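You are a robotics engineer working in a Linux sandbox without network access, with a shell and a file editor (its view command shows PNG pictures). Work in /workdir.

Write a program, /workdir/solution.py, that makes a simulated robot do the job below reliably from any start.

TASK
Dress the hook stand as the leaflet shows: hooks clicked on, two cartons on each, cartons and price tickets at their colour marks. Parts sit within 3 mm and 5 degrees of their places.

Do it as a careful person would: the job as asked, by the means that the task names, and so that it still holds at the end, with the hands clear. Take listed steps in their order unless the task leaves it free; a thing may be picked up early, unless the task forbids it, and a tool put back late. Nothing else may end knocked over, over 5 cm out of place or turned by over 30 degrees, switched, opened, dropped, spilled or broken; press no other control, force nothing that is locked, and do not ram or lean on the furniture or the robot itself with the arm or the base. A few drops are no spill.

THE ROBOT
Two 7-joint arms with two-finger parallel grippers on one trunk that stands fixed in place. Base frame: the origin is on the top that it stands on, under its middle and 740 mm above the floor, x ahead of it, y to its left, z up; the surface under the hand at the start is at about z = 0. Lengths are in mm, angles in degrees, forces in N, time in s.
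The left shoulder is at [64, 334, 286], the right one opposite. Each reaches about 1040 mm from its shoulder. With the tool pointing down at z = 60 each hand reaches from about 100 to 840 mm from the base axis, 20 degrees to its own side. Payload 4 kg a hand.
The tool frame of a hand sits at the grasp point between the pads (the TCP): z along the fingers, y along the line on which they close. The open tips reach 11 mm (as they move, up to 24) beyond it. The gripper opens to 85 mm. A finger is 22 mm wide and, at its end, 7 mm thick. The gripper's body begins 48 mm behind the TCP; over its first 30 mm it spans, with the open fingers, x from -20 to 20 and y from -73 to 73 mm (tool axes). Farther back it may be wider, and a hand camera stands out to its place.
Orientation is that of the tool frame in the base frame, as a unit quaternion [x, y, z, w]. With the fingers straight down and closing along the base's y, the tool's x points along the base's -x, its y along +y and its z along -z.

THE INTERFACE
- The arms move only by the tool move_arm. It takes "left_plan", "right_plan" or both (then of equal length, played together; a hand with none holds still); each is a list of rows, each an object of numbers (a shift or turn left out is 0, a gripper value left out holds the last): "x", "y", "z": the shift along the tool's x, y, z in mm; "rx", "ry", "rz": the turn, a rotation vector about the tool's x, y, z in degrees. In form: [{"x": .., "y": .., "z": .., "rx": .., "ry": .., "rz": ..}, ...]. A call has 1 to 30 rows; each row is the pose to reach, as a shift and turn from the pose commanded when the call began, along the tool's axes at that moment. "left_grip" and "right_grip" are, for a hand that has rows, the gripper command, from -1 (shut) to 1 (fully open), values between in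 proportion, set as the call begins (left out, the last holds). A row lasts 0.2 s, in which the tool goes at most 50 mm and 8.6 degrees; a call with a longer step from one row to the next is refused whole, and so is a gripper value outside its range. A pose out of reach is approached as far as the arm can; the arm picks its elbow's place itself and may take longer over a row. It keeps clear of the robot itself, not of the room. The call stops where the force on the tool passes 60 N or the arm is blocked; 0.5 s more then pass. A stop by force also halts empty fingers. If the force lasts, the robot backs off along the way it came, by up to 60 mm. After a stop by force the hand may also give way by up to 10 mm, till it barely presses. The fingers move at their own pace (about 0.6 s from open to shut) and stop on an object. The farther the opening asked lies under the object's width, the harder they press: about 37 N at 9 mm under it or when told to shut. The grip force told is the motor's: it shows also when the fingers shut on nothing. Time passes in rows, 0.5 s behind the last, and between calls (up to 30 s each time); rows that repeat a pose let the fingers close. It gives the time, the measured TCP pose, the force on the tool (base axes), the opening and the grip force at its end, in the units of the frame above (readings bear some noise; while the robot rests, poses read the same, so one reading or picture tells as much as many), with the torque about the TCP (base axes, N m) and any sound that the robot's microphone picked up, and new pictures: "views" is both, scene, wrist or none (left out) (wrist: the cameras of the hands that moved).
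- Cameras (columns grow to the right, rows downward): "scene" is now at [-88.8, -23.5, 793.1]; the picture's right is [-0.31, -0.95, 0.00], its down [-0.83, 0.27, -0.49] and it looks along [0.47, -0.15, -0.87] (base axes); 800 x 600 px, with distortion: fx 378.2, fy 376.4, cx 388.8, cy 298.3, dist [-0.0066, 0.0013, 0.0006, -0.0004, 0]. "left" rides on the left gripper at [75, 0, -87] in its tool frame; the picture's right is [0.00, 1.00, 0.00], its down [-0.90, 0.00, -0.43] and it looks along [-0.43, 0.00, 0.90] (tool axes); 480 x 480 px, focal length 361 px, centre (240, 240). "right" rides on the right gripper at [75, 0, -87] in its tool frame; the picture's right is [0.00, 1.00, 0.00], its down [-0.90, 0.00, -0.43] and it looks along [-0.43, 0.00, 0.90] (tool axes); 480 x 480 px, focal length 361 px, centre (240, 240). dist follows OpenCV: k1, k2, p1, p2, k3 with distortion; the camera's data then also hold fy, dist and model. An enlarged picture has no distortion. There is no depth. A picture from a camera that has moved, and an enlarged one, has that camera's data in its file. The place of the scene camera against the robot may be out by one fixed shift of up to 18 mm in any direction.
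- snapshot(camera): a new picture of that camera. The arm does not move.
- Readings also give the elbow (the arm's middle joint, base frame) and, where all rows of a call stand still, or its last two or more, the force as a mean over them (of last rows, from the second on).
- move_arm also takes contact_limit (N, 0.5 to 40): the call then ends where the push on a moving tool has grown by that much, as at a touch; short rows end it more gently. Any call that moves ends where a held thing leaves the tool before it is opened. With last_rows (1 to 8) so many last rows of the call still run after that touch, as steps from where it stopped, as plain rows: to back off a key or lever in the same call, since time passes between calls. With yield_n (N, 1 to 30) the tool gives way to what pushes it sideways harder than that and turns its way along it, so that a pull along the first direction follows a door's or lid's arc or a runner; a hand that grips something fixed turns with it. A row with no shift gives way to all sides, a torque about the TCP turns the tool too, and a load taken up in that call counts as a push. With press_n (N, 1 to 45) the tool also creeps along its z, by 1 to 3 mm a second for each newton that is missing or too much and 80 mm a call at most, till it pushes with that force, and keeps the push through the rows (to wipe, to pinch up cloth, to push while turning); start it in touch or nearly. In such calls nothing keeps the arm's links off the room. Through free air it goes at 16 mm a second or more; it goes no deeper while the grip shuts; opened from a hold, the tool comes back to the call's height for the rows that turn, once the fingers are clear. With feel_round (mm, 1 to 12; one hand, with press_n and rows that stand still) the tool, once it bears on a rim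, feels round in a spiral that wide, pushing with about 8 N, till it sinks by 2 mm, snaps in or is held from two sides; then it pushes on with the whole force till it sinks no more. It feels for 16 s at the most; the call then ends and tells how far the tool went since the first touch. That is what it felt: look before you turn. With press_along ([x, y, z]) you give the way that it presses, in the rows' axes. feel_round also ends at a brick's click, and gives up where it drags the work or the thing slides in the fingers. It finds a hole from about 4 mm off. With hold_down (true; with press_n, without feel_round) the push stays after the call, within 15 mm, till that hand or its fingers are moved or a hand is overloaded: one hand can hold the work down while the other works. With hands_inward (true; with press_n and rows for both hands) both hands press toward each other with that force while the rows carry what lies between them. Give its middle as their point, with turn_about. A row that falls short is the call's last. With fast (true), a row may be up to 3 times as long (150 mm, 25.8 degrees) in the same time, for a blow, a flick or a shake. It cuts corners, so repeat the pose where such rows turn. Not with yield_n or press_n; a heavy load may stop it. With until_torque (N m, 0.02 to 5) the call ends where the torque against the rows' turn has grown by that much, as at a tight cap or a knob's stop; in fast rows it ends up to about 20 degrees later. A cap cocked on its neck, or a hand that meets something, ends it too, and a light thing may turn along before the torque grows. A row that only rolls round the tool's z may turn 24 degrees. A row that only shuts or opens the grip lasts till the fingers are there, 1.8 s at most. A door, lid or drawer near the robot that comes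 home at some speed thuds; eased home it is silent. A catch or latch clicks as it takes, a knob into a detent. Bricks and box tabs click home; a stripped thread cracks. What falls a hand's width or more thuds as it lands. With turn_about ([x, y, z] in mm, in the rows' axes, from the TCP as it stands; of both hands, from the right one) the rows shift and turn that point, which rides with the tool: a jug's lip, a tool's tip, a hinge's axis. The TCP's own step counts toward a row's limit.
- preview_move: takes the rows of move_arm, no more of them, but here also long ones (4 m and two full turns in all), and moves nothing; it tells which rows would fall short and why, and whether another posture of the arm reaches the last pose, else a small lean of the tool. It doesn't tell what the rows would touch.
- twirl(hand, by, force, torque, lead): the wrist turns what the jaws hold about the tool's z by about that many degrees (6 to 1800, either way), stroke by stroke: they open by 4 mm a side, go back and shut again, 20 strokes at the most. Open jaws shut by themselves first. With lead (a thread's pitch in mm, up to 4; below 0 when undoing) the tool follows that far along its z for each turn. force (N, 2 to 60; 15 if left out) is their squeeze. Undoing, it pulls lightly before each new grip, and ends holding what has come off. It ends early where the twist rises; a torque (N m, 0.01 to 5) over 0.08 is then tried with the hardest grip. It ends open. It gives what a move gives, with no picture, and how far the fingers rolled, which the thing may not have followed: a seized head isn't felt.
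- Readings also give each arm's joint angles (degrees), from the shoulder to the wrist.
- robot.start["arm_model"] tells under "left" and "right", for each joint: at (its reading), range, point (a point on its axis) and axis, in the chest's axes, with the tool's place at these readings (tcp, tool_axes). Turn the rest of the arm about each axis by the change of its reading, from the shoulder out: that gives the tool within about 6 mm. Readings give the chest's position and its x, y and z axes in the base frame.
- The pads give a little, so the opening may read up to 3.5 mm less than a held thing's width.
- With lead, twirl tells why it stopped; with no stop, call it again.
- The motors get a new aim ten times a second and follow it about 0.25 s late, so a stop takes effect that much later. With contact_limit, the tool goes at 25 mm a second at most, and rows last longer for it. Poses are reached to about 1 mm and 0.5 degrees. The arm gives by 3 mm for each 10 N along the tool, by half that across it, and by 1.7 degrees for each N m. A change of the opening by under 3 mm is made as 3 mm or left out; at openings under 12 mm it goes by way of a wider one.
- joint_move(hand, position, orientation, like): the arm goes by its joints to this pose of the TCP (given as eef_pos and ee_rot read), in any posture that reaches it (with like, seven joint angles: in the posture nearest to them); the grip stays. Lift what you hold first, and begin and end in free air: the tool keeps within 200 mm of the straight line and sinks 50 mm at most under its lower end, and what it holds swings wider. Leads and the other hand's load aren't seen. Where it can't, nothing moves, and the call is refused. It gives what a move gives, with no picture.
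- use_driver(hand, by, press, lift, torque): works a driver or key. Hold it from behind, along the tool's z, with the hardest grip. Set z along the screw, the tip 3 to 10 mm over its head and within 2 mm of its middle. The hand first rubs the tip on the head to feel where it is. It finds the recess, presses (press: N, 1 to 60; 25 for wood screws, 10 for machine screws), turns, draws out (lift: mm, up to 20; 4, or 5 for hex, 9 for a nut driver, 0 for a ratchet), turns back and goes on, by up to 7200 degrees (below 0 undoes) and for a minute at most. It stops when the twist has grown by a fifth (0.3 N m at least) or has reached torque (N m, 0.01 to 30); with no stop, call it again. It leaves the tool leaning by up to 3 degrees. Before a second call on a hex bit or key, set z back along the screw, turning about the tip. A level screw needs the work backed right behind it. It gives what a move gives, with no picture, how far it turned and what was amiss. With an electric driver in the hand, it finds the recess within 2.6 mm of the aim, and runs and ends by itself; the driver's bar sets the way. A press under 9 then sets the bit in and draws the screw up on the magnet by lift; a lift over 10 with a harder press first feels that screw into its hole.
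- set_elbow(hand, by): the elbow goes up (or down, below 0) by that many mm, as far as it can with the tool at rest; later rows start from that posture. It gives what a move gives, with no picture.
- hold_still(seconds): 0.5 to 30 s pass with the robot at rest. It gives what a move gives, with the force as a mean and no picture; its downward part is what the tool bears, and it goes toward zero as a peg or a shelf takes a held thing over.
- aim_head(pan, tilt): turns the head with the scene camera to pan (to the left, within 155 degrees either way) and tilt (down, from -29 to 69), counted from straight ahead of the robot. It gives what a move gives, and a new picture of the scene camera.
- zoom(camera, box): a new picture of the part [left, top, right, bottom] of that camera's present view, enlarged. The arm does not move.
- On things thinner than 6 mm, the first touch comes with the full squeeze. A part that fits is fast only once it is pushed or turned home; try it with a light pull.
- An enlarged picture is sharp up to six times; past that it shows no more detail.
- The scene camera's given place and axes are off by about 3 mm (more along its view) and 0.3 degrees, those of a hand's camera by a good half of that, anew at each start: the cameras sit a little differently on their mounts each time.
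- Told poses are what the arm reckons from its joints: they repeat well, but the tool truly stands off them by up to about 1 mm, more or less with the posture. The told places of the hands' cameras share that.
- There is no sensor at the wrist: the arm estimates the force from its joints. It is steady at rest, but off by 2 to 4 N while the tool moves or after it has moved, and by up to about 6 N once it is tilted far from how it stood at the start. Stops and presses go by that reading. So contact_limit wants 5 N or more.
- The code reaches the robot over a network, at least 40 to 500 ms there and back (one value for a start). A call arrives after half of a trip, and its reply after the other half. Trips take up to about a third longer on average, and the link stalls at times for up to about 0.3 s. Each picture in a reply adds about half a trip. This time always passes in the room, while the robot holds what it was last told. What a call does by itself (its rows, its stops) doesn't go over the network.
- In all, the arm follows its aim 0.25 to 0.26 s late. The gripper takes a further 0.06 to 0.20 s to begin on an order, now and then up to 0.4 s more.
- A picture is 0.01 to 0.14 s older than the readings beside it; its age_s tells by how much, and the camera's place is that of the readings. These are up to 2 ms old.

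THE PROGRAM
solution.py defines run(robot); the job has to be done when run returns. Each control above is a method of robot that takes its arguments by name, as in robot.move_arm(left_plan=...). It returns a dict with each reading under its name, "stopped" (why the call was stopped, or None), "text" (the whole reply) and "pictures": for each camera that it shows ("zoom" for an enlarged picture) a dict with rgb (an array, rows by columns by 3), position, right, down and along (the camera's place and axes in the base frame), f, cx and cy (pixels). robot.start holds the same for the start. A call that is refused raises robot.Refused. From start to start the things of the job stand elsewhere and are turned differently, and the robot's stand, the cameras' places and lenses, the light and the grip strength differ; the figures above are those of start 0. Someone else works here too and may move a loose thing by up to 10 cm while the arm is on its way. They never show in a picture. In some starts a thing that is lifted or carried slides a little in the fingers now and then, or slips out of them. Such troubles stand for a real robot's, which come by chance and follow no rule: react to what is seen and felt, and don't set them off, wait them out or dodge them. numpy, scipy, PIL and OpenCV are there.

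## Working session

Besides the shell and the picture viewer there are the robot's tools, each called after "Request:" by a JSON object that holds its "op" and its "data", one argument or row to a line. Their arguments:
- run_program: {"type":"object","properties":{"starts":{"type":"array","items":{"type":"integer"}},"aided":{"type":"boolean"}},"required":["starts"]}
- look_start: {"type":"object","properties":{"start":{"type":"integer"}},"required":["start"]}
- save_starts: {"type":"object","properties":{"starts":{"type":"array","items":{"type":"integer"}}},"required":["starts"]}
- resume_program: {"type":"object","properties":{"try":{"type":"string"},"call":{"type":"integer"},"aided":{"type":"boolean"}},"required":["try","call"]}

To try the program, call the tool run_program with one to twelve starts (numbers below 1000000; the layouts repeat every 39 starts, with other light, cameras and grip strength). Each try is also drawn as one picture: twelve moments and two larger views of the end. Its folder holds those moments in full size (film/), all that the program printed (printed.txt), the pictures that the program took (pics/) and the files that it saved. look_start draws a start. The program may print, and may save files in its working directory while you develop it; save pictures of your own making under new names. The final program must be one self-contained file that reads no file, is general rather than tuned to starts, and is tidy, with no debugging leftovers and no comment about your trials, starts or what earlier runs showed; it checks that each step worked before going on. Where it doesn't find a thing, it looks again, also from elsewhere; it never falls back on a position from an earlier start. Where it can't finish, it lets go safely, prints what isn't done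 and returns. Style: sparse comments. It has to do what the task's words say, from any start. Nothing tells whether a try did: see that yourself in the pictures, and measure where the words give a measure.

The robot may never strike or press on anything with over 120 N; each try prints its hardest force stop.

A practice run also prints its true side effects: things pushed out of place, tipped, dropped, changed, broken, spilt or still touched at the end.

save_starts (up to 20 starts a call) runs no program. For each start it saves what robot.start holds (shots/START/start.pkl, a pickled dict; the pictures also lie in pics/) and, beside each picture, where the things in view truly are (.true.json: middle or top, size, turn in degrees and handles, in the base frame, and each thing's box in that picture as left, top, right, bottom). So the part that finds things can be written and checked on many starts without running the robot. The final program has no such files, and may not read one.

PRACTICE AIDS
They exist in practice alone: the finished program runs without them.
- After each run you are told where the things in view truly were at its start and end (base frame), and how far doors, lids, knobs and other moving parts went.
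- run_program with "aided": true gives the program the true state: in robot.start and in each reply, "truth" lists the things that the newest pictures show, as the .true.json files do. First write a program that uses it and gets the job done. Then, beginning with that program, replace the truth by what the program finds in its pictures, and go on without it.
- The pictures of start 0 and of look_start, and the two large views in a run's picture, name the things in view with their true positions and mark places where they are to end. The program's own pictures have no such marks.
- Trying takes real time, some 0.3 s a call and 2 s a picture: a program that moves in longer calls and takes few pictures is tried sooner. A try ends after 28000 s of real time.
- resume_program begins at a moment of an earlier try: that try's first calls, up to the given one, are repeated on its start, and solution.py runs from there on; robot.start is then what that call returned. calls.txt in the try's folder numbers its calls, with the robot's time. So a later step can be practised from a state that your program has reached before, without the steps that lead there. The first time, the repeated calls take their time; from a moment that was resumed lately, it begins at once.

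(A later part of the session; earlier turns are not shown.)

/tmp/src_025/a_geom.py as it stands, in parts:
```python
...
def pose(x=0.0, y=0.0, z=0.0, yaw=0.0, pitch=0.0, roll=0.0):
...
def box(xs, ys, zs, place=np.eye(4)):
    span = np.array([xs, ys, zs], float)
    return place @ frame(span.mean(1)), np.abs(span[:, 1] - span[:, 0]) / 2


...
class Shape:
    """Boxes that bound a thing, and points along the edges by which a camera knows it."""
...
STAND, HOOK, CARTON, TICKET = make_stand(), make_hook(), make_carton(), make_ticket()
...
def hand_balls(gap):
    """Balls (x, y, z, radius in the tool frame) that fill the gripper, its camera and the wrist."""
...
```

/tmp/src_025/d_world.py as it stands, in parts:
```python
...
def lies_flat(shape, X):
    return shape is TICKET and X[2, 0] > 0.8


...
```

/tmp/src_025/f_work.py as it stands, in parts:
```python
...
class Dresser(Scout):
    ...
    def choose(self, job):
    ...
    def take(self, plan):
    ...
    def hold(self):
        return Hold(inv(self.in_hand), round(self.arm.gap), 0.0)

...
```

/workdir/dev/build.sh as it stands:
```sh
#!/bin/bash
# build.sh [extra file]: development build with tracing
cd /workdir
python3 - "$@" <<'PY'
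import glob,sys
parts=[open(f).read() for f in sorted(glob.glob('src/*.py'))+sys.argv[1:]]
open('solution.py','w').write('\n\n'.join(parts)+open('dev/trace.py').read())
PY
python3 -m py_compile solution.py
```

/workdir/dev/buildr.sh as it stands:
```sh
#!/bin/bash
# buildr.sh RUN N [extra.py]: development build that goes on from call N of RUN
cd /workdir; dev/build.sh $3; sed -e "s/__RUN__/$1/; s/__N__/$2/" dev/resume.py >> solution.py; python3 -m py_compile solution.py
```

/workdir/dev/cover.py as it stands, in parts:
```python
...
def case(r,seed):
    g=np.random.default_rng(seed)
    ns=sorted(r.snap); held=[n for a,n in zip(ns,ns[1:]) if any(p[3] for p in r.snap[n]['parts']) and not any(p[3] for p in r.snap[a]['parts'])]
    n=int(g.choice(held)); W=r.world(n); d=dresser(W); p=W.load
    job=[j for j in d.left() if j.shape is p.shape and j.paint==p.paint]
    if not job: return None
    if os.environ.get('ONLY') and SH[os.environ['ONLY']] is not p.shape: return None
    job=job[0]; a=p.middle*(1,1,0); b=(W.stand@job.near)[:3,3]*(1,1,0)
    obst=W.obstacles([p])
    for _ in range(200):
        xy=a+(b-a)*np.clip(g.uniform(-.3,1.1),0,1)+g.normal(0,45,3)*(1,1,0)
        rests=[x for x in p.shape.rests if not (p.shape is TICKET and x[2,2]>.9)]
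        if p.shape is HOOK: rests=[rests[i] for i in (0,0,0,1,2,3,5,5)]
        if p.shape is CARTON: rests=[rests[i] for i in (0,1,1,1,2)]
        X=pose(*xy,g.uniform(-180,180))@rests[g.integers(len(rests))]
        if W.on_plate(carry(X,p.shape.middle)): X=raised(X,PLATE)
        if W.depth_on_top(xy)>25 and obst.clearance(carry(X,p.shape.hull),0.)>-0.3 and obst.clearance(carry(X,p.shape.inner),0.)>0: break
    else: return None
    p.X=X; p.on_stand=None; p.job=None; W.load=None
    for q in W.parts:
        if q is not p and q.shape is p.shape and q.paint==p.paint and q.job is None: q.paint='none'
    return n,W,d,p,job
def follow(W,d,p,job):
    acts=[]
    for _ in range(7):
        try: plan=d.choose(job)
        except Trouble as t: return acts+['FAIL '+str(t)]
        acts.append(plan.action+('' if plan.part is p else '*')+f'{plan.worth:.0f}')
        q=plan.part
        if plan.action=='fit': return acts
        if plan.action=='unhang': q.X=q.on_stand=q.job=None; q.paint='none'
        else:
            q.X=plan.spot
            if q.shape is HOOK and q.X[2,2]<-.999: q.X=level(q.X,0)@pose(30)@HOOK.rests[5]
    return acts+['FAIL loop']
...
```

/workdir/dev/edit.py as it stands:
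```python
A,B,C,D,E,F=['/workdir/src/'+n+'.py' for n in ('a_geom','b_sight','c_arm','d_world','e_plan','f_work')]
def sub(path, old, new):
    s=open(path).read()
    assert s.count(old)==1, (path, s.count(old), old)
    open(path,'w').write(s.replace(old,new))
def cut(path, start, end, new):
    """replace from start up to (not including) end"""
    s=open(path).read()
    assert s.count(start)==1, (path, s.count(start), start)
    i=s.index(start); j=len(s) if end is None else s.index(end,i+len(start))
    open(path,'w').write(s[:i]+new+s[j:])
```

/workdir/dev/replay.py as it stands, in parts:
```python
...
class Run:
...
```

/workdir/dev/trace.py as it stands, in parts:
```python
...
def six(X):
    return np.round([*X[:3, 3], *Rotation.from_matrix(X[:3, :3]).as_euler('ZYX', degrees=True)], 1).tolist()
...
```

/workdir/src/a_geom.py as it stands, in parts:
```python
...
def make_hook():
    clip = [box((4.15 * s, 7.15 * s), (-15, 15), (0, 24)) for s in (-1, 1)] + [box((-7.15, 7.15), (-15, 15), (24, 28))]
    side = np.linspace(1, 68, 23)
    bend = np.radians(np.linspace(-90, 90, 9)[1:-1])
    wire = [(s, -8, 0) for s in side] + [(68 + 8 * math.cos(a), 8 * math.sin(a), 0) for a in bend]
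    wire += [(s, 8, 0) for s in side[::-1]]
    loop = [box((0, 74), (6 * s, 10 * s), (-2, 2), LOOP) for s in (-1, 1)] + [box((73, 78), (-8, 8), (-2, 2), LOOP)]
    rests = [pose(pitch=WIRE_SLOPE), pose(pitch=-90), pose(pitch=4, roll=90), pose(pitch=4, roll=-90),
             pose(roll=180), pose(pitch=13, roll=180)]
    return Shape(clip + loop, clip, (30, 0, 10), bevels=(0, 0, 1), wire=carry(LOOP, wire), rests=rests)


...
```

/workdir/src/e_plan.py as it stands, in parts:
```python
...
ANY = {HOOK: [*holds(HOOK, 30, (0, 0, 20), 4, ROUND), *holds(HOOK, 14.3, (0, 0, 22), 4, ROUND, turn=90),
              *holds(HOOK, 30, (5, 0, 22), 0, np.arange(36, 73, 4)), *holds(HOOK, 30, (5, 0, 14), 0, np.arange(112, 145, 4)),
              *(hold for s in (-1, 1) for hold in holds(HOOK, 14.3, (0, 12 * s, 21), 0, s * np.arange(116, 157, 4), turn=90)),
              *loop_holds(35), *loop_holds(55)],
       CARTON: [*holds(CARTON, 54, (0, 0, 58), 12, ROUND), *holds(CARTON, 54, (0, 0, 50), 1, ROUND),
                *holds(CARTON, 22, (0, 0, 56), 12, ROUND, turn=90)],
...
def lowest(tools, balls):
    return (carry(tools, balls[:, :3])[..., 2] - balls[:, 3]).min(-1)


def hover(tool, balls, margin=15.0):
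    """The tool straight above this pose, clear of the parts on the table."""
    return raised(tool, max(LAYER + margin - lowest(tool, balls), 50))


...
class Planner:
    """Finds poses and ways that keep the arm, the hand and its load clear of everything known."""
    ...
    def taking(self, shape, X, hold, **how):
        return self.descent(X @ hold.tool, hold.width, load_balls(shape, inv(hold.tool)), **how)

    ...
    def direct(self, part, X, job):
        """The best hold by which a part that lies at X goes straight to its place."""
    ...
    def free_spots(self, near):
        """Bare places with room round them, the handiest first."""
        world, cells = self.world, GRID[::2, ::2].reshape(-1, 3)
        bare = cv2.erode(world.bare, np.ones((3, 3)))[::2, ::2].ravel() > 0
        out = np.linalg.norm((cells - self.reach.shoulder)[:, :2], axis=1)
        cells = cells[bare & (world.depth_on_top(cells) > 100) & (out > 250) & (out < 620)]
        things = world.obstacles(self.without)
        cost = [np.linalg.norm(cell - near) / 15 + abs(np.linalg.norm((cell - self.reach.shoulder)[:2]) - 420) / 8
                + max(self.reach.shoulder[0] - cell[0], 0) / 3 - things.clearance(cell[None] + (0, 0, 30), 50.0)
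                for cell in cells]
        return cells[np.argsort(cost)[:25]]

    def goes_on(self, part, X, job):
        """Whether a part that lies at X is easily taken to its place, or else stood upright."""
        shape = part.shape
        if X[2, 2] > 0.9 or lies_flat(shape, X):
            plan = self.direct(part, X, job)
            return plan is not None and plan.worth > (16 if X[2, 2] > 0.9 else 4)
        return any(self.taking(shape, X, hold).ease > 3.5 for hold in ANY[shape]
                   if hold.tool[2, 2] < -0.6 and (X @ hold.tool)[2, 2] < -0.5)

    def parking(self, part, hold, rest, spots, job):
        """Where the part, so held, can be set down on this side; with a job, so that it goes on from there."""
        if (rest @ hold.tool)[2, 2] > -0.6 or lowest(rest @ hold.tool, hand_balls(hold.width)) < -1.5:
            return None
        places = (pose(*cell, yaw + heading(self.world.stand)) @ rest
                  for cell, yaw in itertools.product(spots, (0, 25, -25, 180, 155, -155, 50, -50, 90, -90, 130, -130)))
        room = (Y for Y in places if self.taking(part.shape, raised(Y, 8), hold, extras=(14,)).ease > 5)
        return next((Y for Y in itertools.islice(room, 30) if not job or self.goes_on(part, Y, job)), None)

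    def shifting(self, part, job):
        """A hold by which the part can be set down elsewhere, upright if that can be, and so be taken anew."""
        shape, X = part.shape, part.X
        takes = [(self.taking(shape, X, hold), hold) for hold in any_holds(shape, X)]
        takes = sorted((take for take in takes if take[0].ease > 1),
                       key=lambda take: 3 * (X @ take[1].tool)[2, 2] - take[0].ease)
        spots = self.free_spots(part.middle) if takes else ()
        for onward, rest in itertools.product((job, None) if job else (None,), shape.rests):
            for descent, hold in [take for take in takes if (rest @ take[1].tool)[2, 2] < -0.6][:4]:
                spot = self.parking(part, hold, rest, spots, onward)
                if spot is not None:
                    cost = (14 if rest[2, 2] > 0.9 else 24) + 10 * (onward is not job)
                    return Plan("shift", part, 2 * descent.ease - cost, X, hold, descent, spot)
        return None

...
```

```bash
cd /workdir && grep -n "solid" src/b_sight.py; python3 - <<'E'
import sys; sys.path.insert(0,'dev')
from edit import *
sub(E,"s * np.arange(116, 157, 4), turn=90)","s * np.arange(116, 141, 4), turn=90)")
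cut(E,"    def goes_on(self, part, X, job):","    def parking(",'''    def goes_on(self, part, X, job):
        """Whether a part that lies at X is easily taken to its place, or else turned toward upright."""
        shape = part.shape
        if X[2, 2] > 0.9 or lies_flat(shape, X):
            plan = self.direct(part, X, job)
            return plan is not None and plan.worth > (16 if X[2, 2] > 0.9 else 4)
        better = [rest for rest in shape.rests if rest[2, 2] > X[2, 2] + 0.5]
        return any(self.taking(shape, X, hold).ease > 3.5 for hold in ANY[shape]
                   if (X @ hold.tool)[2, 2] < -0.5 and any(sets_down(hold, rest) for rest in better))

''')
sub(E,"""        if (rest @ hold.tool)[2, 2] > -0.6 or lowest(rest @ hold.tool, hand_balls(hold.width)) < -1.5:
""","""        if not sets_down(hold, rest):
""")
sub(E,"[take for take in takes if (rest @ take[1].tool)[2, 2] < -0.6][:4]","[take for take in takes if sets_down(take[1], rest)][:4]")
sub(E,'''def hover(tool''','''def sets_down(hold, rest):
    """Whether a part so held can be set down on this side."""
    return (rest @ hold.tool)[2, 2] < -0.6 and lowest(rest @ hold.tool, hand_balls(hold.width)) > -1.5


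def hover(tool''')
sub(A,"return Shape(clip + loop, clip,","return Shape([box((-7.15, 7.15), (-15, 15), (0, 28))] + loop, clip,")
sub(A,"""             pose(roll=180), pose(pitch=13, roll=180)]""","""             pose(pitch=13, roll=180), pose(roll=180)]""")
sub('dev/cover.py',"rests=[rests[i] for i in (0,0,0,1,2,3,5,5)]","rests=[rests[i] for i in (0,0,0,1,2,3,4,4)]")
sub('dev/cover.py',"@HOOK.rests[5]","@HOOK.rests[4]")
E
export OMP_NUM_THREADS=1 OPENBLAS_NUM_THREADS=1 ONLY=hook; R="025_start3 025_start13 025_start23 025_start19 025_start24 025_start25"; (timeout 560 python3 dev/cover.py 0 400 $R > /tmp/cov_a.txt 2>&1 &  timeout 560 python3 dev/cover.py 1000 400 $R > /tmp/cov_b.txt 2>&1; wait); cat /tmp/cov_a.txt /tmp/cov_b.txt | wc -l; grep -hE "FAIL" /tmp/cov_a.txt /tmp/cov_b.txt | cut -c1-220; cat /tmp/cov_a.txt /tmp/cov_b.txt | awk '{print $NF}' | sort -n | uniq -c | tr '\n' ';'
```

```text
174
79 025_start13 46 hook at the green mark [-31.0, -232.1, 29.1, -134.9, 13.0, -180.0] edge 277 ['shift-12', 'shift-8', 'shift-8', 'shift-8', 'shift-8', 'shift-8', 'shift-8', 'FAIL loop'] 49
160 025_start24 62 hook at the green mark [-42.9, -103.5, 28.1, -49.2, 4.0, 90.0] edge 289 ['FAIL there is no way to take the part'] 4
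176 025_start23 169 hook at the yellow mark [-116.9, -156.0, 28.8, -50.7, 13.0, 180.0] edge 361 ['shift-14', 'shift-8', 'shift-8', 'shift-8', 'shift-8', 'shift-8', 'shift-8', 'FAIL loop'] 12
255 025_start19 92 hook at the blue mark [-7.6, -157.3, 27.5, 57.4, 4.0, -90.0] edge 264 ['FAIL there is no way to take the part'] 1
275 025_start25 82 hook at the yellow mark [22.1, 11.0, 41.4, 107.6, 13.0, 180.0] edge 221 ['drag-53', 'FAIL there is no way to take the part'] 13
295 025_start13 62 hook at the blue mark [218.0, 210.7, 29.0, -114.7, 13.0, -180.0] edge 29 ['shift-8', 'shift-8', 'shift-8', 'shift-8', 'shift-8', 'shift-8', 'shift-8', 'FAIL loop'] 14
340 025_start24 45 hook at the red mark [-12.7, 65.2, 40.9, 29.1, 13.0, 180.0] edge 258 ['shift-12', 'shift-8', 'shift-8', 'shift-8', 'shift-8', 'shift-8', 'shift-8', 'FAIL loop'] 34
363 025_start19 73 hook at the green mark [-13.2, -12.1, 41.2, -83.7, 13.0, 180.0] edge 269 ['drag-54', 'FAIL there is no way to take the part'] 8
1051 025_start13 46 hook at the green mark [-52.3, -202.1, 29.1, 2.9, 13.0, 180.0] edge 299 ['drag-52', 'shift-10', 'shift-8', 'shift-8', 'shift-8', 'shift-8', 'shift-8', 'FAIL loop'] 45
1067 025_start25 34 hook at the red mark [-15.7, -75.9, 40.9, -47.8, 13.0, 180.0] edge 259 ['drag-56', 'shift-8', 'shift-8', 'shift-8', 'shift-8', 'shift-8', 'shift-8', 'FAIL loop'] 48
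1166 025_start23 112 hook at the red mark [-142.7, -205.9, 28.9, -89.2, 13.0, 180.0] edge 353 ['shift-8', 'shift-8', 'shift-8', 'shift-8', 'shift-8', 'shift-8', 'shift-8', 'FAIL loop'] 15
1212 025_start3 61 hook at the green mark [-51.6, -71.8, 1.1, -89.5, 5.0, -0.0] edge 297 ['FAIL there is no way to take the part'] 16
1270 025_start24 94 hook at the yellow mark [16.1, -73.5, 13.1, -153.0, 5.0, 0.0] edge 230 ['FAIL there is no way to take the part'] 5
1332 025_start3 184 hook at the yellow mark [-117.7, 25.1, 29.0, 174.2, 13.0, 180.0] edge 363 ['drag-51', 'shift-19', 'shift-8', 'shift-8', 'shift-8', 'shift-8', 'shift-8', 'FAIL loop'] 38
1347 025_start19 112 hook at the yellow mark [-62.8, -114.2, 0.4, -89.7, 5.0, 0.0] edge 319 ['FAIL there is no way to take the part'] 1
1364 025_start23 112 hook at the red mark [-39.6, -264.7, 28.9, 164.5, 13.0, 180.0] edge 284 ['shift-8', 'shift-8', 'shift-8', 'shift-8', 'shift-8', 'shift-8', 'shift-8', 'FAIL loop'] 17
1374 025_start3 184 hook at the yellow mark [-94.3, 47.2, 29.0, -72.0, 13.0, 180.0] edge 340 ['shift-16', 'shift-8', 'shift-8', 'shift-8', 'shift-8', 'shift-8', 'shift-8', 'FAIL loop'] 35
1383 025_start19 112 hook at the yellow mark [-3.4, -104.8, 27.2, 128.9, 4.0, -90.0] edge 259 ['FAIL there is no way to take the part'] 3
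1393 025_start13 46 hook at the green mark [-49.0, -149.7, 7.3, -3.9, -90.0, 0.0] edge 296 ['FAIL there is no way to take the part'] 1
     26 0;     51 1;     35 2;     13 3;     12 4;      5 5;      2 6;      3 7;      5 8;      1 9;      4 10;      2 11;      2 12;      2 13;      1 14;      1 15;      1 16;      1 17;      1 18;      1 34;      1 35;      1 38;      1 45;      1 48;      1 49;
```

```bash
cd /workdir && python3 - <<'E'
import sys; sys.path.insert(0,'dev')
from edit import *
sub(E,"""        for onward, rest in itertools.product((job, None) if job else (None,), shape.rests):
""","""        options = itertools.product((job, None) if job else (None,), shape.rests)
        for onward, rest in sorted(options, key=lambda option: np.clip(round(X[2, 2] - option[1][2, 2]), -1, 1)):
""")
E
export OMP_NUM_THREADS=1 OPENBLAS_NUM_THREADS=1 ONLY=hook; R="025_start3 025_start13 025_start23 025_start19 025_start24 025_start25"; (timeout 560 python3 dev/cover.py 0 400 $R > /tmp/cov_a.txt 2>&1 &  timeout 560 python3 dev/cover.py 1000 400 $R > /tmp/cov_b.txt 2>&1; wait); cat /tmp/cov_a.txt /tmp/cov_b.txt | wc -l; grep -hE "FAIL" /tmp/cov_a.txt /tmp/cov_b.txt | cut -c1-220; cat /tmp/cov_a.txt /tmp/cov_b.txt | awk '{print $NF}' | sort -n | uniq -c | tr '\n' ';'
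```

```text
174
160 025_start24 62 hook at the green mark [-42.9, -103.5, 28.1, -49.2, 4.0, 90.0] edge 289 ['FAIL there is no way to take the part'] 3
255 025_start19 92 hook at the blue mark [-7.6, -157.3, 27.5, 57.4, 4.0, -90.0] edge 264 ['FAIL there is no way to take the part'] 1
275 025_start25 82 hook at the yellow mark [22.1, 11.0, 41.4, 107.6, 13.0, 180.0] edge 221 ['drag-53', 'FAIL there is no way to take the part'] 14
363 025_start19 73 hook at the green mark [-13.2, -12.1, 41.2, -83.7, 13.0, 180.0] edge 269 ['drag-54', 'FAIL there is no way to take the part'] 10
1067 025_start25 34 hook at the red mark [-15.7, -75.9, 40.9, -47.8, 13.0, 180.0] edge 259 ['drag-56', 'shift-24', 'shift-18', 'shift-18', 'shift-18', 'shift-18', 'shift-18', 'FAIL loop'] 37
1212 025_start3 61 hook at the green mark [-51.6, -71.8, 1.1, -89.5, 5.0, -0.0] edge 297 ['FAIL there is no way to take the part'] 18
1270 025_start24 94 hook at the yellow mark [16.1, -73.5, 13.1, -153.0, 5.0, 0.0] edge 230 ['FAIL there is no way to take the part'] 6
1347 025_start19 112 hook at the yellow mark [-62.8, -114.2, 0.4, -89.7, 5.0, 0.0] edge 319 ['FAIL there is no way to take the part'] 1
1383 025_start19 112 hook at the yellow mark [-3.4, -104.8, 27.2, 128.9, 4.0, -90.0] edge 259 ['FAIL there is no way to take the part'] 3
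1393 025_start13 46 hook at the green mark [-49.0, -149.7, 7.3, -3.9, -90.0, 0.0] edge 296 ['FAIL there is no way to take the part'] 1
     26 0;     51 1;     32 2;     18 3;      8 4;      8 5;      7 6;      1 7;      5 8;      3 9;      5 10;      2 11;      2 12;      1 14;      1 16;      1 18;      1 19;      1 21;      1 37;
```

```bash
cd /workdir && cat > /tmp/ud3.py <<'E'
import sys,time; sys.path.insert(0,'/workdir/dev')
from cover import *
r=Run('025_start25'); n,W,d,p,job=case(r,1067)
print(six(W.stand),W.top)
for i in range(4):
    plan=d.choose(job); print(plan.action,plan.worth,six(plan.hold.tool),plan.hold.width,six(plan.spot)); p.X=plan.spot
P=Planner(W.reach,W,(p,)); spots=P.free_spots(p.middle); print(spots[:,:2].tolist())
E
ONLY=hook python3 /tmp/ud3.py
```

```text
[307.1, -249.1, 0.0, -0.2, 0.0, 0.0] (array([-190., -950.]), array([550., 450.]))
drag -56.43814394298862 [4.8, -3.9, -25.6, -40.1, -35.6, -11.8] 0.0 [336.1, -325.1, 40.9, -48.1, 13.0, 180.0]
shift -23.532516634146635 [54.4, 0.0, -9.8, -0.0, -40.0, 0.0] 20 [190.0, 100.0, 7.2, -0.2, -90.0, 0.0]
shift -18.0 [27.0, 0.0, 5.1, 180.0, 68.0, -0.0] 30 [190.0, 100.0, 7.2, -0.2, -90.0, 0.0]
shift -18.0 [27.0, 0.0, 5.1, 180.0, 68.0, -0.0] 30 [190.0, 100.0, 7.2, -0.2, -90.0, 0.0]
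[[180.0, 100.0], [140.0, 140.0], [180.0, 140.0], [140.0, 100.0], [100.0, 140.0], [140.0, 180.0], [100.0, 180.0], [180.0, 60.0], [220.0, 100.0], [60.0, 180.0], [220.0, 60.0], [60.0, 140.0], [140.0, 60.0], [220.0, 140.0], [260.0, 60.0], [180.0, 180.0], [20.0, 180.0], [100.0, 100.0], [260.0, 20.0], [20.0, 140.0], [220.0, 180.0], [-20.0, 180.0], [300.0, 60.0], [340.0, 60.0], [-20.0, 140.0]]
```

```bash
cd /workdir && python3 - <<'E'
import sys; sys.path.insert(0,'dev')
from edit import *
sub(E,"""        return cells[np.argsort(cost)[:25]]
""","""        spots = []
        for cell in cells[np.argsort(cost)]:
            spots += [cell] * all(np.linalg.norm(cell - spot) > 70 for spot in spots)
        return spots[:20]
""")
sub(E,'"""Bare places with room round them, the handiest first."""','"""Bare places, well apart and with room round them, the handiest first."""')
E
export OMP_NUM_THREADS=1 OPENBLAS_NUM_THREADS=1; R="025_start3 025_start13 025_start23 025_start19 025_start24 025_start25"; (ONLY=hook timeout 560 python3 dev/cover.py 1000 400 $R > /tmp/cov_a.txt 2>&1 &  timeout 560 python3 dev/cover.py 2000 400 $R > /tmp/cov_b.txt 2>&1; wait); wc -l /tmp/cov_a.txt /tmp/cov_b.txt; grep -hE "FAIL" /tmp/cov_a.txt /tmp/cov_b.txt | cut -c1-220; cat /tmp/cov_a.txt /tmp/cov_b.txt | awk '{print $NF}' | sort -n | uniq -c | tr '\n' ';'; cat /tmp/cov_a.txt /tmp/cov_b.txt | awk '$NF>14' | cut -c1-200
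```

```text
   87 /tmp/cov_a.txt
  138 /tmp/cov_b.txt
  225 total
1212 025_start3 61 hook at the green mark [-51.6, -71.8, 1.1, -89.5, 5.0, -0.0] edge 297 ['FAIL there is no way to take the part'] 19
1270 025_start24 94 hook at the yellow mark [16.1, -73.5, 13.1, -153.0, 5.0, 0.0] edge 230 ['FAIL there is no way to take the part'] 6
1347 025_start19 112 hook at the yellow mark [-62.8, -114.2, 0.4, -89.7, 5.0, 0.0] edge 319 ['FAIL there is no way to take the part'] 1
1383 025_start19 112 hook at the yellow mark [-3.4, -104.8, 27.2, 128.9, 4.0, -90.0] edge 259 ['FAIL there is no way to take the part'] 2
1393 025_start13 46 hook at the green mark [-49.0, -149.7, 7.3, -3.9, -90.0, 0.0] edge 296 ['FAIL there is no way to take the part'] 1
2028 025_start3 288 front blue carton [-9.0, -12.9, 23.2, -72.0, -90.0, 0.0] edge 254 ['drag-58', 'unhang*22', 'unhang*19', 'unhang*20', "FAIL the carton that is in the way can't be taken off"] 65
2106 025_start3 200 back red carton [17.0, -58.2, 23.2, -56.0, -90.0, 0.0] edge 228 ['FAIL there is no way to take the part'] 5
     39 0;     61 1;     53 2;     17 3;     14 4;      4 5;      7 6;      5 7;      3 8;      4 9;      5 10;      5 11;      1 12;      1 15;      1 16;      1 19;      1 28;      1 34;      1 65;      1 96;1114 025_start24 94 hook at the yellow mark [-19.4, 21.5, 13.1, 77.5, 5.0, 0.0] edge 265 ['drag-53', 'shift0', 'fit24'] 15
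1212 025_start3 61 hook at the green mark [-51.6, -71.8, 1.1, -89.5, 5.0, -0.0] edge 297 ['FAIL there is no way to take the part'] 19
2004 025_start3 320 red ticket [7.4, 38.5, 13.6, 42.9, -90.0, 0.0] edge 238 ['unhang*20', 'unhang*20', 'unhang*24', 'unhang*20', 'drag-55', 'shift-14', 'fit8'] 96
2015 025_start25 216 red ticket [3.3, -12.8, 13.9, 93.4, -90.0, 0.0] edge 240 ['unhang*20', 'unhang*21', 'drag-56', 'shift-15', 'fit5'] 34
2028 025_start3 288 front blue carton [-9.0, -12.9, 23.2, -72.0, -90.0, 0.0] edge 254 ['drag-58', 'unhang*22', 'unhang*19', 'unhang*20', "FAIL the carton that is in the way can't be taken off"] 65
2099 025_start25 137 back yellow carton [28.2, -27.4, 23.1, -102.7, -90.0, 0.0] edge 215 ['drag-41', 'shift-3', 'fit24'] 16
2110 025_start24 265 green ticket [-18.3, 115.0, 13.7, 96.3, -90.0, 0.0] edge 263 ['drag-47', 'unhang*22', 'unhang*20', 'unhang*21', 'shift-15', 'fit9'] 28
```

```bash
cd /workdir && awk -F'[][ ]+' '$2>=60 && $2<=175' runs/025_start11/trace.txt | grep -E "=====|dropped|made out|TROUBLE|plan " | cut -c1-170 | head -30; cat dev/resume.py; cat /tmp/dry.py
```

```text
[ 63  114.5] TROUBLE stopped in row 4 (right hand): the held thing left the tool; the commanded pose is now the measured one
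[ 65  117.0] dropped [ 196. -460.    0.]
[ 65  117.0] ===== hook at the red mark
[ 78  137.2]   made out 284 metal [234.8, -409.7, 29.0, -26.0, 13.0, 179.2]
[ 78  137.2] plan fit metal [252.7, 60.7, -0.2, -10.9, 5.0, -0.3] 24.0 [0.0, 20.0, 180.0] (52, 2) None
[ 99  169.8] ===== hook at the green mark
[ 99  169.8] plan fit metal [342.7, -458.6, 1.0, 2.0, 5.0, -0.4] 12.2 [0.0, 42.5, 180.0] (40, 2) None
[116  196.8] ===== hook at the blue mark
[116  196.8] plan shift metal [34.5, -467.0, 0.6, 32.6, 5.1, -0.3] 2.0 [-90.0, 32.0, 180.0] (36.3, 2) [109.2, -740.0, 0.6, -0.0, 5.0, 0.0]
[135  223.0] plan fit metal [109.6, -739.2, 0.5, 0.4, 4.9, 0.1] 24.0 [0.0, 20.0, 180.0] (52, 2) None
[156  255.2] ===== hook at the yellow mark
[156  255.2] TROUBLE there is no way to take the part
[157  257.7] ===== hook at the yellow mark
[167  273.3]   made out 284 metal [235.1, -410.2, 29.0, -26.0, 13.1, -179.3]
[167  273.3] TROUBLE there is no way to take the part
[168  277.9] ===== hook at the yellow mark
# ---- test harness: the first calls are answered from a record, the rest by the resumed robot
import pickle as _pk
_RUN, _N = "__RUN__", __N__
class _Resumed:
    def __init__(s, robot):
        s.r, s.Refused, s.i, s.log = robot, robot.Refused, 0, []
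        with open(f'/workdir/runs/{_RUN}/replies.pkl', 'rb') as f:
            while sum('refused' not in r for _, _, r in s.log) <= _N:
                name, args, r = _pk.load(f)
                for p in (r.get('pictures') or {}).values(): p['rgb'] = cv2.imdecode(p['rgb'], 1)
                s.log.append((name, args, r))
        s.start = s.log[0][2]
    def __getattr__(s, name):
        def call(**args):
            s.i += 1
            if s.i >= len(s.log): return getattr(s.r, name)(**args)
            n, a, r = s.log[s.i]
            assert n == name, (s.i, n, name)
            if 'refused' in r: raise s.Refused(r['refused'])
            return r
        return call
_run1 = run
def run(robot):
    _run1(_Resumed(robot))
# dry run of the replayed part
import os,sys,pickle,types
os.makedirs('/tmp/dry',exist_ok=True); os.chdir('/tmp/dry')
for f in ('trace.txt','replies.pkl'):
    if os.path.exists(f): os.remove(f)
G={'__name__':'sol'}; exec(open('/workdir/solution.py').read(),G)
class R:
    class Refused(Exception): pass
    def __getattr__(s,n):
        def f(**a): print('LIVE',n); raise KeyboardInterrupt
        return f
try: G['run'](R())
except KeyboardInterrupt: pass
```

```bash
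cd /workdir && dev/buildr.sh 025_start11 78 && python3 /tmp/dry.py && tail -3 /tmp/dry/trace.txt | cut -c1-200
```

```text
LIVE preview_move
LIVE preview_move
[ 78  137.2]   try 284 0.37 [229.5, -417.4, 13.0, -23.1, 6.9, -65.0] [230.3, -416.2, 11.8, -23.4, 6.7, -51.2] [  0.62 437.     0.32]
[ 78  137.2]   made out 284 metal [234.8, -409.7, 29.0, -26.0, 13.0, 179.2]
[ 78  137.2] plan fit metal [252.7, 60.7, -0.2, -10.9, 5.0, -0.3] 24.0 [0.0, 20.0, 180.0] (52, 2) None
```

Request:
{"op": "resume_program", "data": {
  "try": "025_start11",
  "call": 78
}}

```text
start 11: the program ran to its end; ended at 741 s after 350 calls; force stops 0; side effects: none; picture: runs/026_start11/film.png
truly, at the start (base frame, mm): plaster carton middle [346.0, -531.0, 49.0], turned 48.0 degrees; plaster carton middle [149.0, 214.0, 49.0], turned 77.0 degrees; plaster ticket middle [112.0, 112.0, 27.0], turned 79.0 degrees; floss carton middle [384.0, 90.0, 49.0], turned 7.0 degrees; floss carton middle [360.0, -643.0, 49.0], turned -155.0 degrees; floss ticket middle [183.0, 98.0, 27.0], turned 79.0 degrees; bud carton middle [271.0, -591.0, 49.0], turned -112.0 degrees; bud carton middle [298.0, 182.0, 49.0], turned 127.0 degrees; bud ticket middle [77.0, 119.0, 27.0], turned 79.0 degrees; hair tie carton middle [224.0, 320.0, 49.0], turned 25.0 degrees; hair tie ticket middle [148.0, 105.0, 27.0], turned 79.0 degrees; loop hook middle [381.0, -458.0, 11.0], turned 91.0 degrees; loop hook middle [234.0, -470.0, 11.0], turned 78.0 degrees; loop hook middle [68.0, -447.0, 11.0], turned 122.0 degrees; loop hook middle [291.0, 53.0, 11.0], turned 79.0 degrees; hook stand middle [255.0, -200.0, 90.0], turned 90.0 degrees
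truly, at the end (base frame, mm): plaster carton middle [232.0, -329.0, 116.0], turned 90.0 degrees; plaster carton middle [261.0, -329.0, 119.0], turned 90.0 degrees; plaster ticket middle [323.0, -330.0, 31.0], turned 90.0 degrees; floss carton middle [233.0, -243.0, 117.0], turned -90.0 degrees; floss carton middle [260.0, -243.0, 119.0], turned -90.0 degrees; floss ticket middle [323.0, -244.0, 31.0], turned 89.0 degrees; bud carton middle [234.0, -156.0, 117.0], turned -90.0 degrees; bud carton middle [260.0, -158.0, 119.0], turned 90.0 degrees; bud ticket middle [323.0, -158.0, 31.0], turned 89.0 degrees; hair tie carton middle [232.0, -71.0, 116.0], turned 90.0 degrees; hair tie carton middle [261.0, -71.0, 119.0], turned 90.0 degrees; hair tie ticket middle [323.0, -72.0, 31.0], turned 90.0 degrees; loop hook middle [244.0, -242.0, 165.0], turned 91.0 degrees; loop hook middle [244.0, -71.0, 165.0], turned 90.0 degrees; loop hook middle [244.0, -157.0, 165.0], turned 90.0 degrees; loop hook middle [244.0, -329.0, 165.0], turned 90.0 degrees
The stand is dressed.
calls 428 clock 740.6 cpu 49
```

```bash
cd /workdir && awk -F'[][ ]+' '$2>=78 && $2<=240' runs/026_start11/trace.txt | grep -E "=====|dropped|made out|TROUBLE|trouble|aside|plan |load|gap|lost" | cut -c1-170 | head -70; dev/build.sh
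```

```text
[ 78  137.2]   made out 284 metal [234.8, -409.7, 29.0, -26.0, 13.0, 179.2]
[ 78  137.2] plan fit metal [252.7, 60.7, -0.2, -10.9, 5.0, -0.3] 24.0 [0.0, 20.0, 180.0] (52, 2) None
[ 85  177.0]   gap 29.9 33.5 [1.1 0.3]
[ 87  179.7]   load False [-0.1, 0.3, -0.0, -0.3, 0.0, 0.0] [  0.96 134.     0.77] 1
[ 91  183.5]   load False [0.0, 0.1, 0.0, -0.0, 0.1, 0.0] [  0.96 135.     0.73] 1
[ 92  184.8]   load False [0.2, 0.0, -0.1, -0.1, -0.4, 0.0] [  0.96 134.     0.74] 1
[ 99  195.1] ===== hook at the green mark
[ 99  195.1] plan fit metal [342.7, -458.6, 1.0, 2.0, 5.0, -0.4] 12.2 [0.0, 42.5, 180.0] (40, 2) None
[104  205.1]   gap 29.9 34.3 [0.8 0.1]
[106  207.8]   load False [-0.4, 0.2, -1.5, -0.8, -0.2, 0.1] [  0.9  115.     0.64] 1
[108  210.3]   load False [-0.3, 0.1, -0.1, -0.1, 0.0, 0.0] [  0.98 127.     0.82] 1
[109  211.4]   load False [-0.0, 0.0, -0.0, -0.0, 0.0, -0.0] [  0.98 127.     0.82] 1
[116  221.7] ===== hook at the blue mark
[116  221.7] plan shift metal [34.5, -467.0, 0.6, 32.6, 5.1, -0.3] 2.0 [-90.0, 32.0, 180.0] (36.3, 2) [109.2, -740.0, 0.6, -0.1, 5.0, -0.0]
[125  234.5]   gap 14.7 34.0 [0.4 0.3]
[127  237.2]   load False [0.2, -0.4, 0.1, -0.0, 0.3, -0.2] [  0.87 147.     0.71] 1
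[130  241.2]   load False [0.0, 0.6, -0.2, 0.1, -0.0, -0.1] [  0.97 147.     0.8 ] 1
[135  248.4] plan fit metal [109.9, -738.9, 0.5, 0.0, 4.9, 0.1] 24.0 [0.0, 20.0, 180.0] (52, 2) None
[139  257.7]   gap 29.9 33.7 [0.6 0.2]
[141  260.4]   load False [-0.0, 0.4, -1.1, -0.2, 2.5, -0.1] [  0.96 138.     0.77] 1
[148  269.4]   load False [0.0, -0.0, -0.0, 0.1, 0.0, -0.2] [  0.99 138.     0.79] 1
[149  270.5]   load False [-0.0, -0.0, -0.0, -0.0, 0.1, -0.1] [  0.99 138.     0.81] 1
[156  280.0] ===== hook at the yellow mark
[156  280.0] plan shift metal [235.4, -410.0, 28.4, -25.4, 13.0, 179.0] -8.0 [-0.0, 0.0, 0.0] (42, 2) [153.0, -740.0, 28.9, -0.1, 13.0, 180.0]
[162  290.4]   gap 20.0 34.2 [1.6 0.3]
[164  293.1]   load False [-1.6, -0.2, 2.0, 0.0, -1.3, 0.0] [  0.94 100.     0.58] 1
[166  295.8]   load False [0.5, -0.0, -0.4, -0.1, 1.4, 0.0] [  0.91 100.     0.67] 1
[171  302.9] plan shift metal [156.0, -739.6, 28.7, -0.3, 12.8, 180.0] -11.1 [180.0, 40.0, -0.0] (52, 2) [306.4, -452.3, 7.2, 49.9, -90.0, 0.0]
[181  323.6]   gap 29.9 34.0 [0.5 0.5]
[183  326.3]   load False [-1.7, 0.2, -4.0, -0.1, -7.0, -0.2] [  0.98 110.     0.71] 1
[189  336.7]   load False [1.3, 0.0, 1.5, 0.1, 3.3, -0.1] [ 0.98 97.    0.69] 1
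[194  344.2] plan shift metal [306.4, -452.3, 7.2, 49.9, -90.0, 0.0] 2.0 [-180.0, -41.0, -180.0] (42, 2) [149.2, -740.0, 0.6, -0.1, 5.0, 0.0]
[198  354.5]   gap 20.0 34.3 [0.9 0.3]
[200  357.1]   load False [0.3, 0.9, 0.8, -0.9, 0.1, -0.2] [  0.91 144.     0.8 ] 1
[203  362.8]   load False [1.3, -0.5, -8.4, 0.3, -6.9, -0.3] [  0.97 144.     0.72] 1
[204  364.0] TROUBLE stopped in row 4 (right hand): the held thing left the tool; the commanded pose is now the measured one
[206  366.7] dropped [ 148. -739.    0.]
[206  366.7] ===== hook at the yellow mark
[221  391.7]   made out 284 metal [170.5, -792.6, 0.2, -20.3, 5.3, 0.2]
[221  391.7] plan fit metal [170.5, -792.6, 0.2, -20.3, 5.3, 0.2] 24.0 [0.0, 20.0, 180.0] (52, 2) None
[225  403.4]   gap 29.9 33.3 [0.9 0.3]
[227  406.0]   load False [1.1, 0.5, 0.3, -0.1, -0.6, -0.0] [  0.94 134.     0.82] 1
[234  414.1]   load False [0.2, 0.0, 0.1, 0.0, -0.0, -0.0] [  0.99 134.     0.8 ] 1
[235  415.2]   load False [-0.0, -0.0, -0.1, 0.0, -0.1, -0.0] [  0.99 134.     0.79] 1
```

Request:
{"op": "run_program", "data": {
  "starts": [4]
}}

```text
start 4: the program ran to its end; ended at 1589 s after 733 calls; force stops 0; side effects: none; picture: runs/027_start4/film.png
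truly, at the start (base frame, mm): plaster carton middle [319.0, -648.0, 49.0], turned 146.0 degrees; plaster carton middle [197.0, 223.0, 49.0], turned 122.0 degrees; plaster ticket middle [-6.0, -115.0, 27.0], turned 71.0 degrees; floss carton middle [307.0, 90.0, 49.0], turned 104.0 degrees; floss carton middle [200.0, -774.0, 49.0], turned -134.0 degrees; floss ticket middle [62.0, -138.0, 27.0], turned 71.0 degrees; bud carton middle [308.0, -788.0, 49.0], turned 139.0 degrees; bud carton middle [141.0, 15.0, 49.0], turned 19.0 degrees; bud ticket middle [-40.0, -103.0, 27.0], turned 71.0 degrees; hair tie carton middle [274.0, 267.0, 49.0], turned 40.0 degrees; hair tie carton middle [212.0, -575.0, 49.0], turned -148.0 degrees; hair tie ticket middle [28.0, -126.0, 27.0], turned 71.0 degrees; loop hook middle [334.0, -531.0, 11.0], turned 73.0 degrees; loop hook middle [94.0, -519.0, 11.0], turned 81.0 degrees; loop hook middle [37.0, -602.0, 11.0], turned 114.0 degrees; loop hook middle [274.0, 1.0, 11.0], turned 93.0 degrees
truly, at the end (base frame, mm): plaster carton middle [319.0, -648.0, 49.0], turned 146.0 degrees; plaster carton middle [197.0, 223.0, 49.0], turned 122.0 degrees; plaster ticket middle [-6.0, -115.0, 27.0], turned 71.0 degrees; floss carton middle [307.0, 90.0, 49.0], turned 104.0 degrees; floss carton middle [200.0, -774.0, 49.0], turned -134.0 degrees; floss ticket middle [62.0, -138.0, 27.0], turned 71.0 degrees; bud carton middle [141.0, 15.0, 49.0], turned 19.0 degrees; bud ticket middle [-40.0, -103.0, 27.0], turned 71.0 degrees; hair tie carton middle [274.0, 267.0, 49.0], turned 40.0 degrees; hair tie carton middle [212.0, -575.0, 49.0], turned -148.0 degrees; hair tie ticket middle [28.0, -126.0, 27.0], turned 71.0 degrees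; loop hook middle [195.0, -377.0, 165.0], turned 87.0 degrees; loop hook middle [202.0, -205.0, 165.0], turned 87.0 degrees; loop hook middle [89.0, -758.0, 46.0], turned -48.0 degrees; loop hook middle [199.0, -291.0, 165.0], turned 87.0 degrees; hook stand leaflet middle [-197.0, -635.0, 133.0], turned 88.0 degrees
Stopped: the hook at the yellow mark can't be fitted.
Not done: hook at the yellow mark, back red carton, back green carton, back blue carton, back yellow carton, front red carton, front green carton, front blue carton, front yellow carton, red ticket, green ticket, blue ticket, yellow ticket.
calls 732 clock 1588.5 cpu 478
```

```bash
cd /workdir && head -5 runs/027_start4/trace.txt | cut -c1-200; grep -E "=====|dropped|made out|TROUBLE|trouble|aside|plan |lost|  !" runs/027_start4/trace.txt | cut -c1-190 | head -90
```

```text
[  0    0.0] REFUSED joint_move it found no way there; nothing moved
[  4   19.6] travel 1 [285.1, -377.9, 331.8, -65.1, 4.5, -179.9] [0.6 0. ] [-24.  -9.  -6. 110.  -4.  82. -46.]
[  6   22.4] travel 1 [362.9, -256.7, 331.3, -0.2, 4.4, 179.8] [0.6 0.2] [ -6.   5. -20.  98.   1.  82. -14.]
[  8   25.2] travel 1 [285.7, -136.2, 331.8, 64.8, 4.5, -179.7] [0.6 0.2] [  9.   3. -35.  99.   3.  82.  21.]
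[  8   25.2] calibrate [154.1, -249.5, -0.0, 0.1, 0.0, 0.0] [   0.9  3308.      0.96] ['red', 'green', 'blue', 'yellow'] [42. 42. 42. 42.] [42. 42. 42. 42.]
[ 44   87.3] ===== hook at the red mark
[ 44   87.3] plan fit metal [295.3, -519.1, 0.0, -15.8, 4.7, -0.2] 24.0 [0.0, 20.0, 180.0] (52, 2) None
[ 59  115.9]   ! stopped in row 3 (right hand): the force on the tool changed by as much as was asked; the commanded pose now lies on the row's line, as far along as t ['heard: snap']
[ 61  118.2] ===== hook at the green mark
[ 61  118.2] plan fit metal [233.0, -0.6, 1.0, 2.3, 5.2, -0.3] 24.0 [0.0, 20.0, 180.0] (52, 2) None
[ 77  143.5]   ! stopped in row 3 (right hand): the force on the tool changed by as much as was asked; the commanded pose now lies on the row's line, as far along as t ['heard: snap']
[ 79  145.8] ===== hook at the blue mark
[ 79  145.8] plan fit metal [53.3, -514.1, 0.0, -7.1, 5.2, -0.0] 22.5 [0.0, 27.5, 180.0] (52, 2) None
[ 98  173.0]   ! stopped in row 3 (right hand): the force on the tool changed by as much as was asked; the commanded pose now lies on the row's line, as far along as t ['heard: snap']
[100  175.3] ===== hook at the yellow mark
[100  175.3] plan fit metal [-0.2, -618.0, 0.5, 23.9, 5.6, -0.2] 8.8 [0.0, -5.0, 180.0] (52, 2) None
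[124  209.6]   ! stopped in row 6 (right hand): the held thing left the tool; the commanded pose is now the measured one ['heard: thud']
[124  209.6] trouble stopped in row 6 (right hand): the held thing left the tool; the commanded pose is now the measured one
[125  211.2] dropped [ 153. -120.    0.]
[127  213.2] ===== hook at the yellow mark
[137  229.4]   made out 284 metal [186.1, -101.7, 26.6, -174.8, 4.6, -87.4]
[137  229.4] plan drag metal [186.1, -101.7, 26.6, -174.8, 4.6, -87.4] -42.6 [150.1, -3.3, 94.4] (6.0, 2) [231.2, -126.6, 26.6, -174.8, 4.6, -87.4]
[146  249.7]   ! stopped in row 4 (right hand): the force on the tool changed by as much as was asked; the commanded pose now lies on the row's line, as far along as t []
[171  285.3]   made out 284 metal [204.5, -109.7, 27.2, 174.6, 3.6, -90.9]
[171  285.3] plan drag metal [204.5, -109.7, 27.2, 174.6, 3.6, -90.9] -53.4 [151.2, 4.6, 86.8] (6.0, 4) [234.5, -134.6, 27.2, 174.6, 3.6, -90.9]
[182  308.9]   ! stopped in row 3 (right hand): the force on the tool changed by as much as was asked; the commanded pose now lies on the row's line, as far along as t []
[202  335.8]   made out 284 metal [204.0, -105.1, 26.6, 162.3, 2.0, -90.6]
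[202  335.8] plan drag metal [204.0, -105.1, 26.6, 162.3, 2.0, -90.6] -53.3 [141.5, 14.2, 79.0] (6.0, 2) [234.1, -130.0, 26.6, 162.3, 2.0, -90.6]
[207  352.9]   ! stopped in row 4 (right hand): the force on the tool changed by as much as was asked; the commanded pose now lies on the row's line, as far along as t []
[230  390.1]   made out 284 metal [205.9, -109.4, 27.7, 158.3, 4.4, -89.7]
[230  390.1] plan drag metal [205.9, -109.4, 27.7, 158.3, 4.4, -89.7] -53.8 [149.1, 19.9, 80.7] (6.0, 2) [236.0, -134.3, 27.7, 158.3, 4.4, -89.7]
[239  413.0]   ! stopped in row 4 (right hand): the force on the tool changed by as much as was asked; the commanded pose now lies on the row's line, as far along as t []
[260  442.6]   made out 284 metal [212.9, -115.7, 27.0, 146.1, 2.9, -92.7]
[260  442.6] plan shift metal [212.9, -115.7, 27.0, 146.1, 2.9, -92.7] -8.0 [90.0, 48.0, -0.0] (36.3, 2) [288.5, -49.4, 15.5, 50.2, 4.0, -90.0]
[268  457.8]   ! stopped in row 4 (right hand): the held thing left the tool; the commanded pose is now the measured one ['heard: thud']
[268  457.8] TROUBLE stopped in row 4 (right hand): the held thing left the tool; the commanded pose is now the measured one
[269  459.5] dropped [242. -83.   0.]
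[269  459.5] ===== hook at the yellow mark
[277  474.6]   made out 284 metal [193.7, -106.4, 27.1, -177.3, 4.0, -88.0]
[277  474.6] plan drag metal [193.7, -106.4, 27.1, -177.3, 4.0, -88.0] -49.8 [141.0, -0.9, 93.0] (6.0, 2) [238.7, -106.3, 27.1, -177.3, 4.0, -88.0]
[280  486.4]   ! stopped in row 4 (right hand): the force on the tool changed by as much as was asked; the commanded pose now lies on the row's line, as far along as t []
[306  520.4]   made out 284 metal [192.6, -106.4, 27.3, 178.4, 3.8, -91.3]
[306  520.4] plan drag metal [192.6, -106.4, 27.3, 178.4, 3.8, -91.3] -56.0 [141.2, 0.6, 88.0] (6.0, 2) [237.6, -106.3, 27.3, 178.4, 3.8, -91.3]
[318  546.8]   ! stopped in row 4 (right hand): the force on the tool changed by as much as was asked; the commanded pose now lies on the row's line, as far along as t []
[344  582.3]   made out 284 metal [191.2, -107.7, 27.0, 176.7, 4.3, -91.4]
[344  582.3] plan drag metal [191.2, -107.7, 27.0, 176.7, 4.3, -91.4] -44.3 [140.6, 1.9, 86.9] (6.0, 2) [236.3, -132.6, 27.0, 176.7, 4.3, -91.4]
[356  611.0]   ! stopped in row 4 (right hand): the force on the tool changed by as much as was asked; the commanded pose now lies on the row's line, as far along as t []
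[394  671.5]   made out 284 metal [190.9, -109.6, 27.5, 167.4, 5.0, -91.1]
[394  671.5] plan shift metal [190.9, -109.6, 27.5, 167.4, 5.0, -91.1] -17.3 [30.1, -4.3, -92.5] (20.0, 2) [33.1, -723.6, 15.5, -49.8, 4.0, -90.0]
[410  704.1] TROUBLE there is no clear way
[411  714.6] aside there is no clear way
[412  724.9] aside there is no clear way
[413  734.5] aside there is no clear way
[414  746.2] aside there is no clear way
[415  758.3] aside there is no clear way
[416  763.3] aside there is no clear way
[417  774.7] aside there is no clear way
[418  786.3] aside there is no clear way
[420  800.2]   ! stopped in row 3 (right hand): the force on the tool changed by as much as was asked; the commanded pose now lies on the row's line, as far along as t []
[423  803.8] ===== hook at the yellow mark
[438  828.9]   made out 284 metal [191.6, -109.6, 27.5, 167.6, 4.4, -89.5]
[438  828.9] plan shift metal [191.6, -109.6, 27.5, 167.6, 4.4, -89.5] -19.5 [30.1, -4.3, -92.5] (14.0, 2) [33.1, -723.6, 15.5, -49.8, 4.0, -90.0]
[449  855.1] TROUBLE there is no clear way
[450  864.3] aside there is no clear way
[451  873.6] aside there is no clear way
[452  884.1] aside there is no clear way
[453  888.3] aside there is no clear way
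[454  898.3] aside there is no clear way
[455  908.6] aside there is no clear way
[457  922.4]   ! stopped in row 3 (right hand): the force on the tool changed by as much as was asked; the commanded pose now lies on the row's line, as far along as t []
[460  926.1] ===== hook at the yellow mark
[481  958.9]   made out 284 metal [192.6, -109.0, 27.3, 168.2, 4.6, -89.1]
[481  958.9] plan shift metal [192.6, -109.0, 27.3, 168.2, 4.6, -89.1] -20.6 [30.1, -4.3, -92.5] (26.0, 2) [33.4, -723.1, 15.5, -50.9, 4.0, -90.0]
[495  984.1] TROUBLE there is no clear way
[496  995.6] aside there is no clear way
[497 1006.8] aside there is no clear way
[498 1020.3] aside there is no clear way
[499 1024.9] aside there is no clear way
[500 1034.8] aside there is no clear way
[501 1044.5] aside there is no clear way
[503 1052.8]   ! stopped in row 1 (right hand): the force on the tool changed by as much as was asked; the commanded pose now lies on the row's line, as far along as t []
[504 1054.0]   !  ['heard: thud']
[506 1056.4]   lost metal [186.6, -108.4, 143.0, 168.7, 1.8, -89.8] [ 0.36 85.    0.14]
[506 1056.4] ===== hook at the yellow mark
[516 1072.6]   made out 284 metal [181.8, -90.0, 27.5, 174.9, 5.9, -91.4]
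[516 1072.6] plan drag metal [181.8, -90.0, 27.5, 174.9, 5.9, -91.4] -50.0 [139.1, 1.6, 87.1] (6.0, 4) [240.8, -117.1, 27.5, 174.9, 5.9, -91.4]
[521 1087.6]   ! stopped in row 3 (right hand): the force on the tool changed by as much as was asked; the commanded pose now lies on the row's line, as far along as t []
[531 1108.0]   made out 284 metal [187.8, -99.5, 26.1, 173.3, 2.9, -87.6]
[531 1108.0] plan shift metal [187.8, -99.5, 26.1, 173.3, 2.9, -87.6] -16.1 [30.1, -4.3, -92.5] (26.0, 2) [33.7, -722.5, 15.5, -52.1, 4.0, -90.0]
[540 1127.3] TROUBLE there is no clear way
[541 1136.0] aside there is no clear way
[542 1144.7] aside there is no clear way
[543 1155.1] aside there is no clear way
[544 1159.4] aside there is no clear way
[545 1168.9] aside there is no clear way
```

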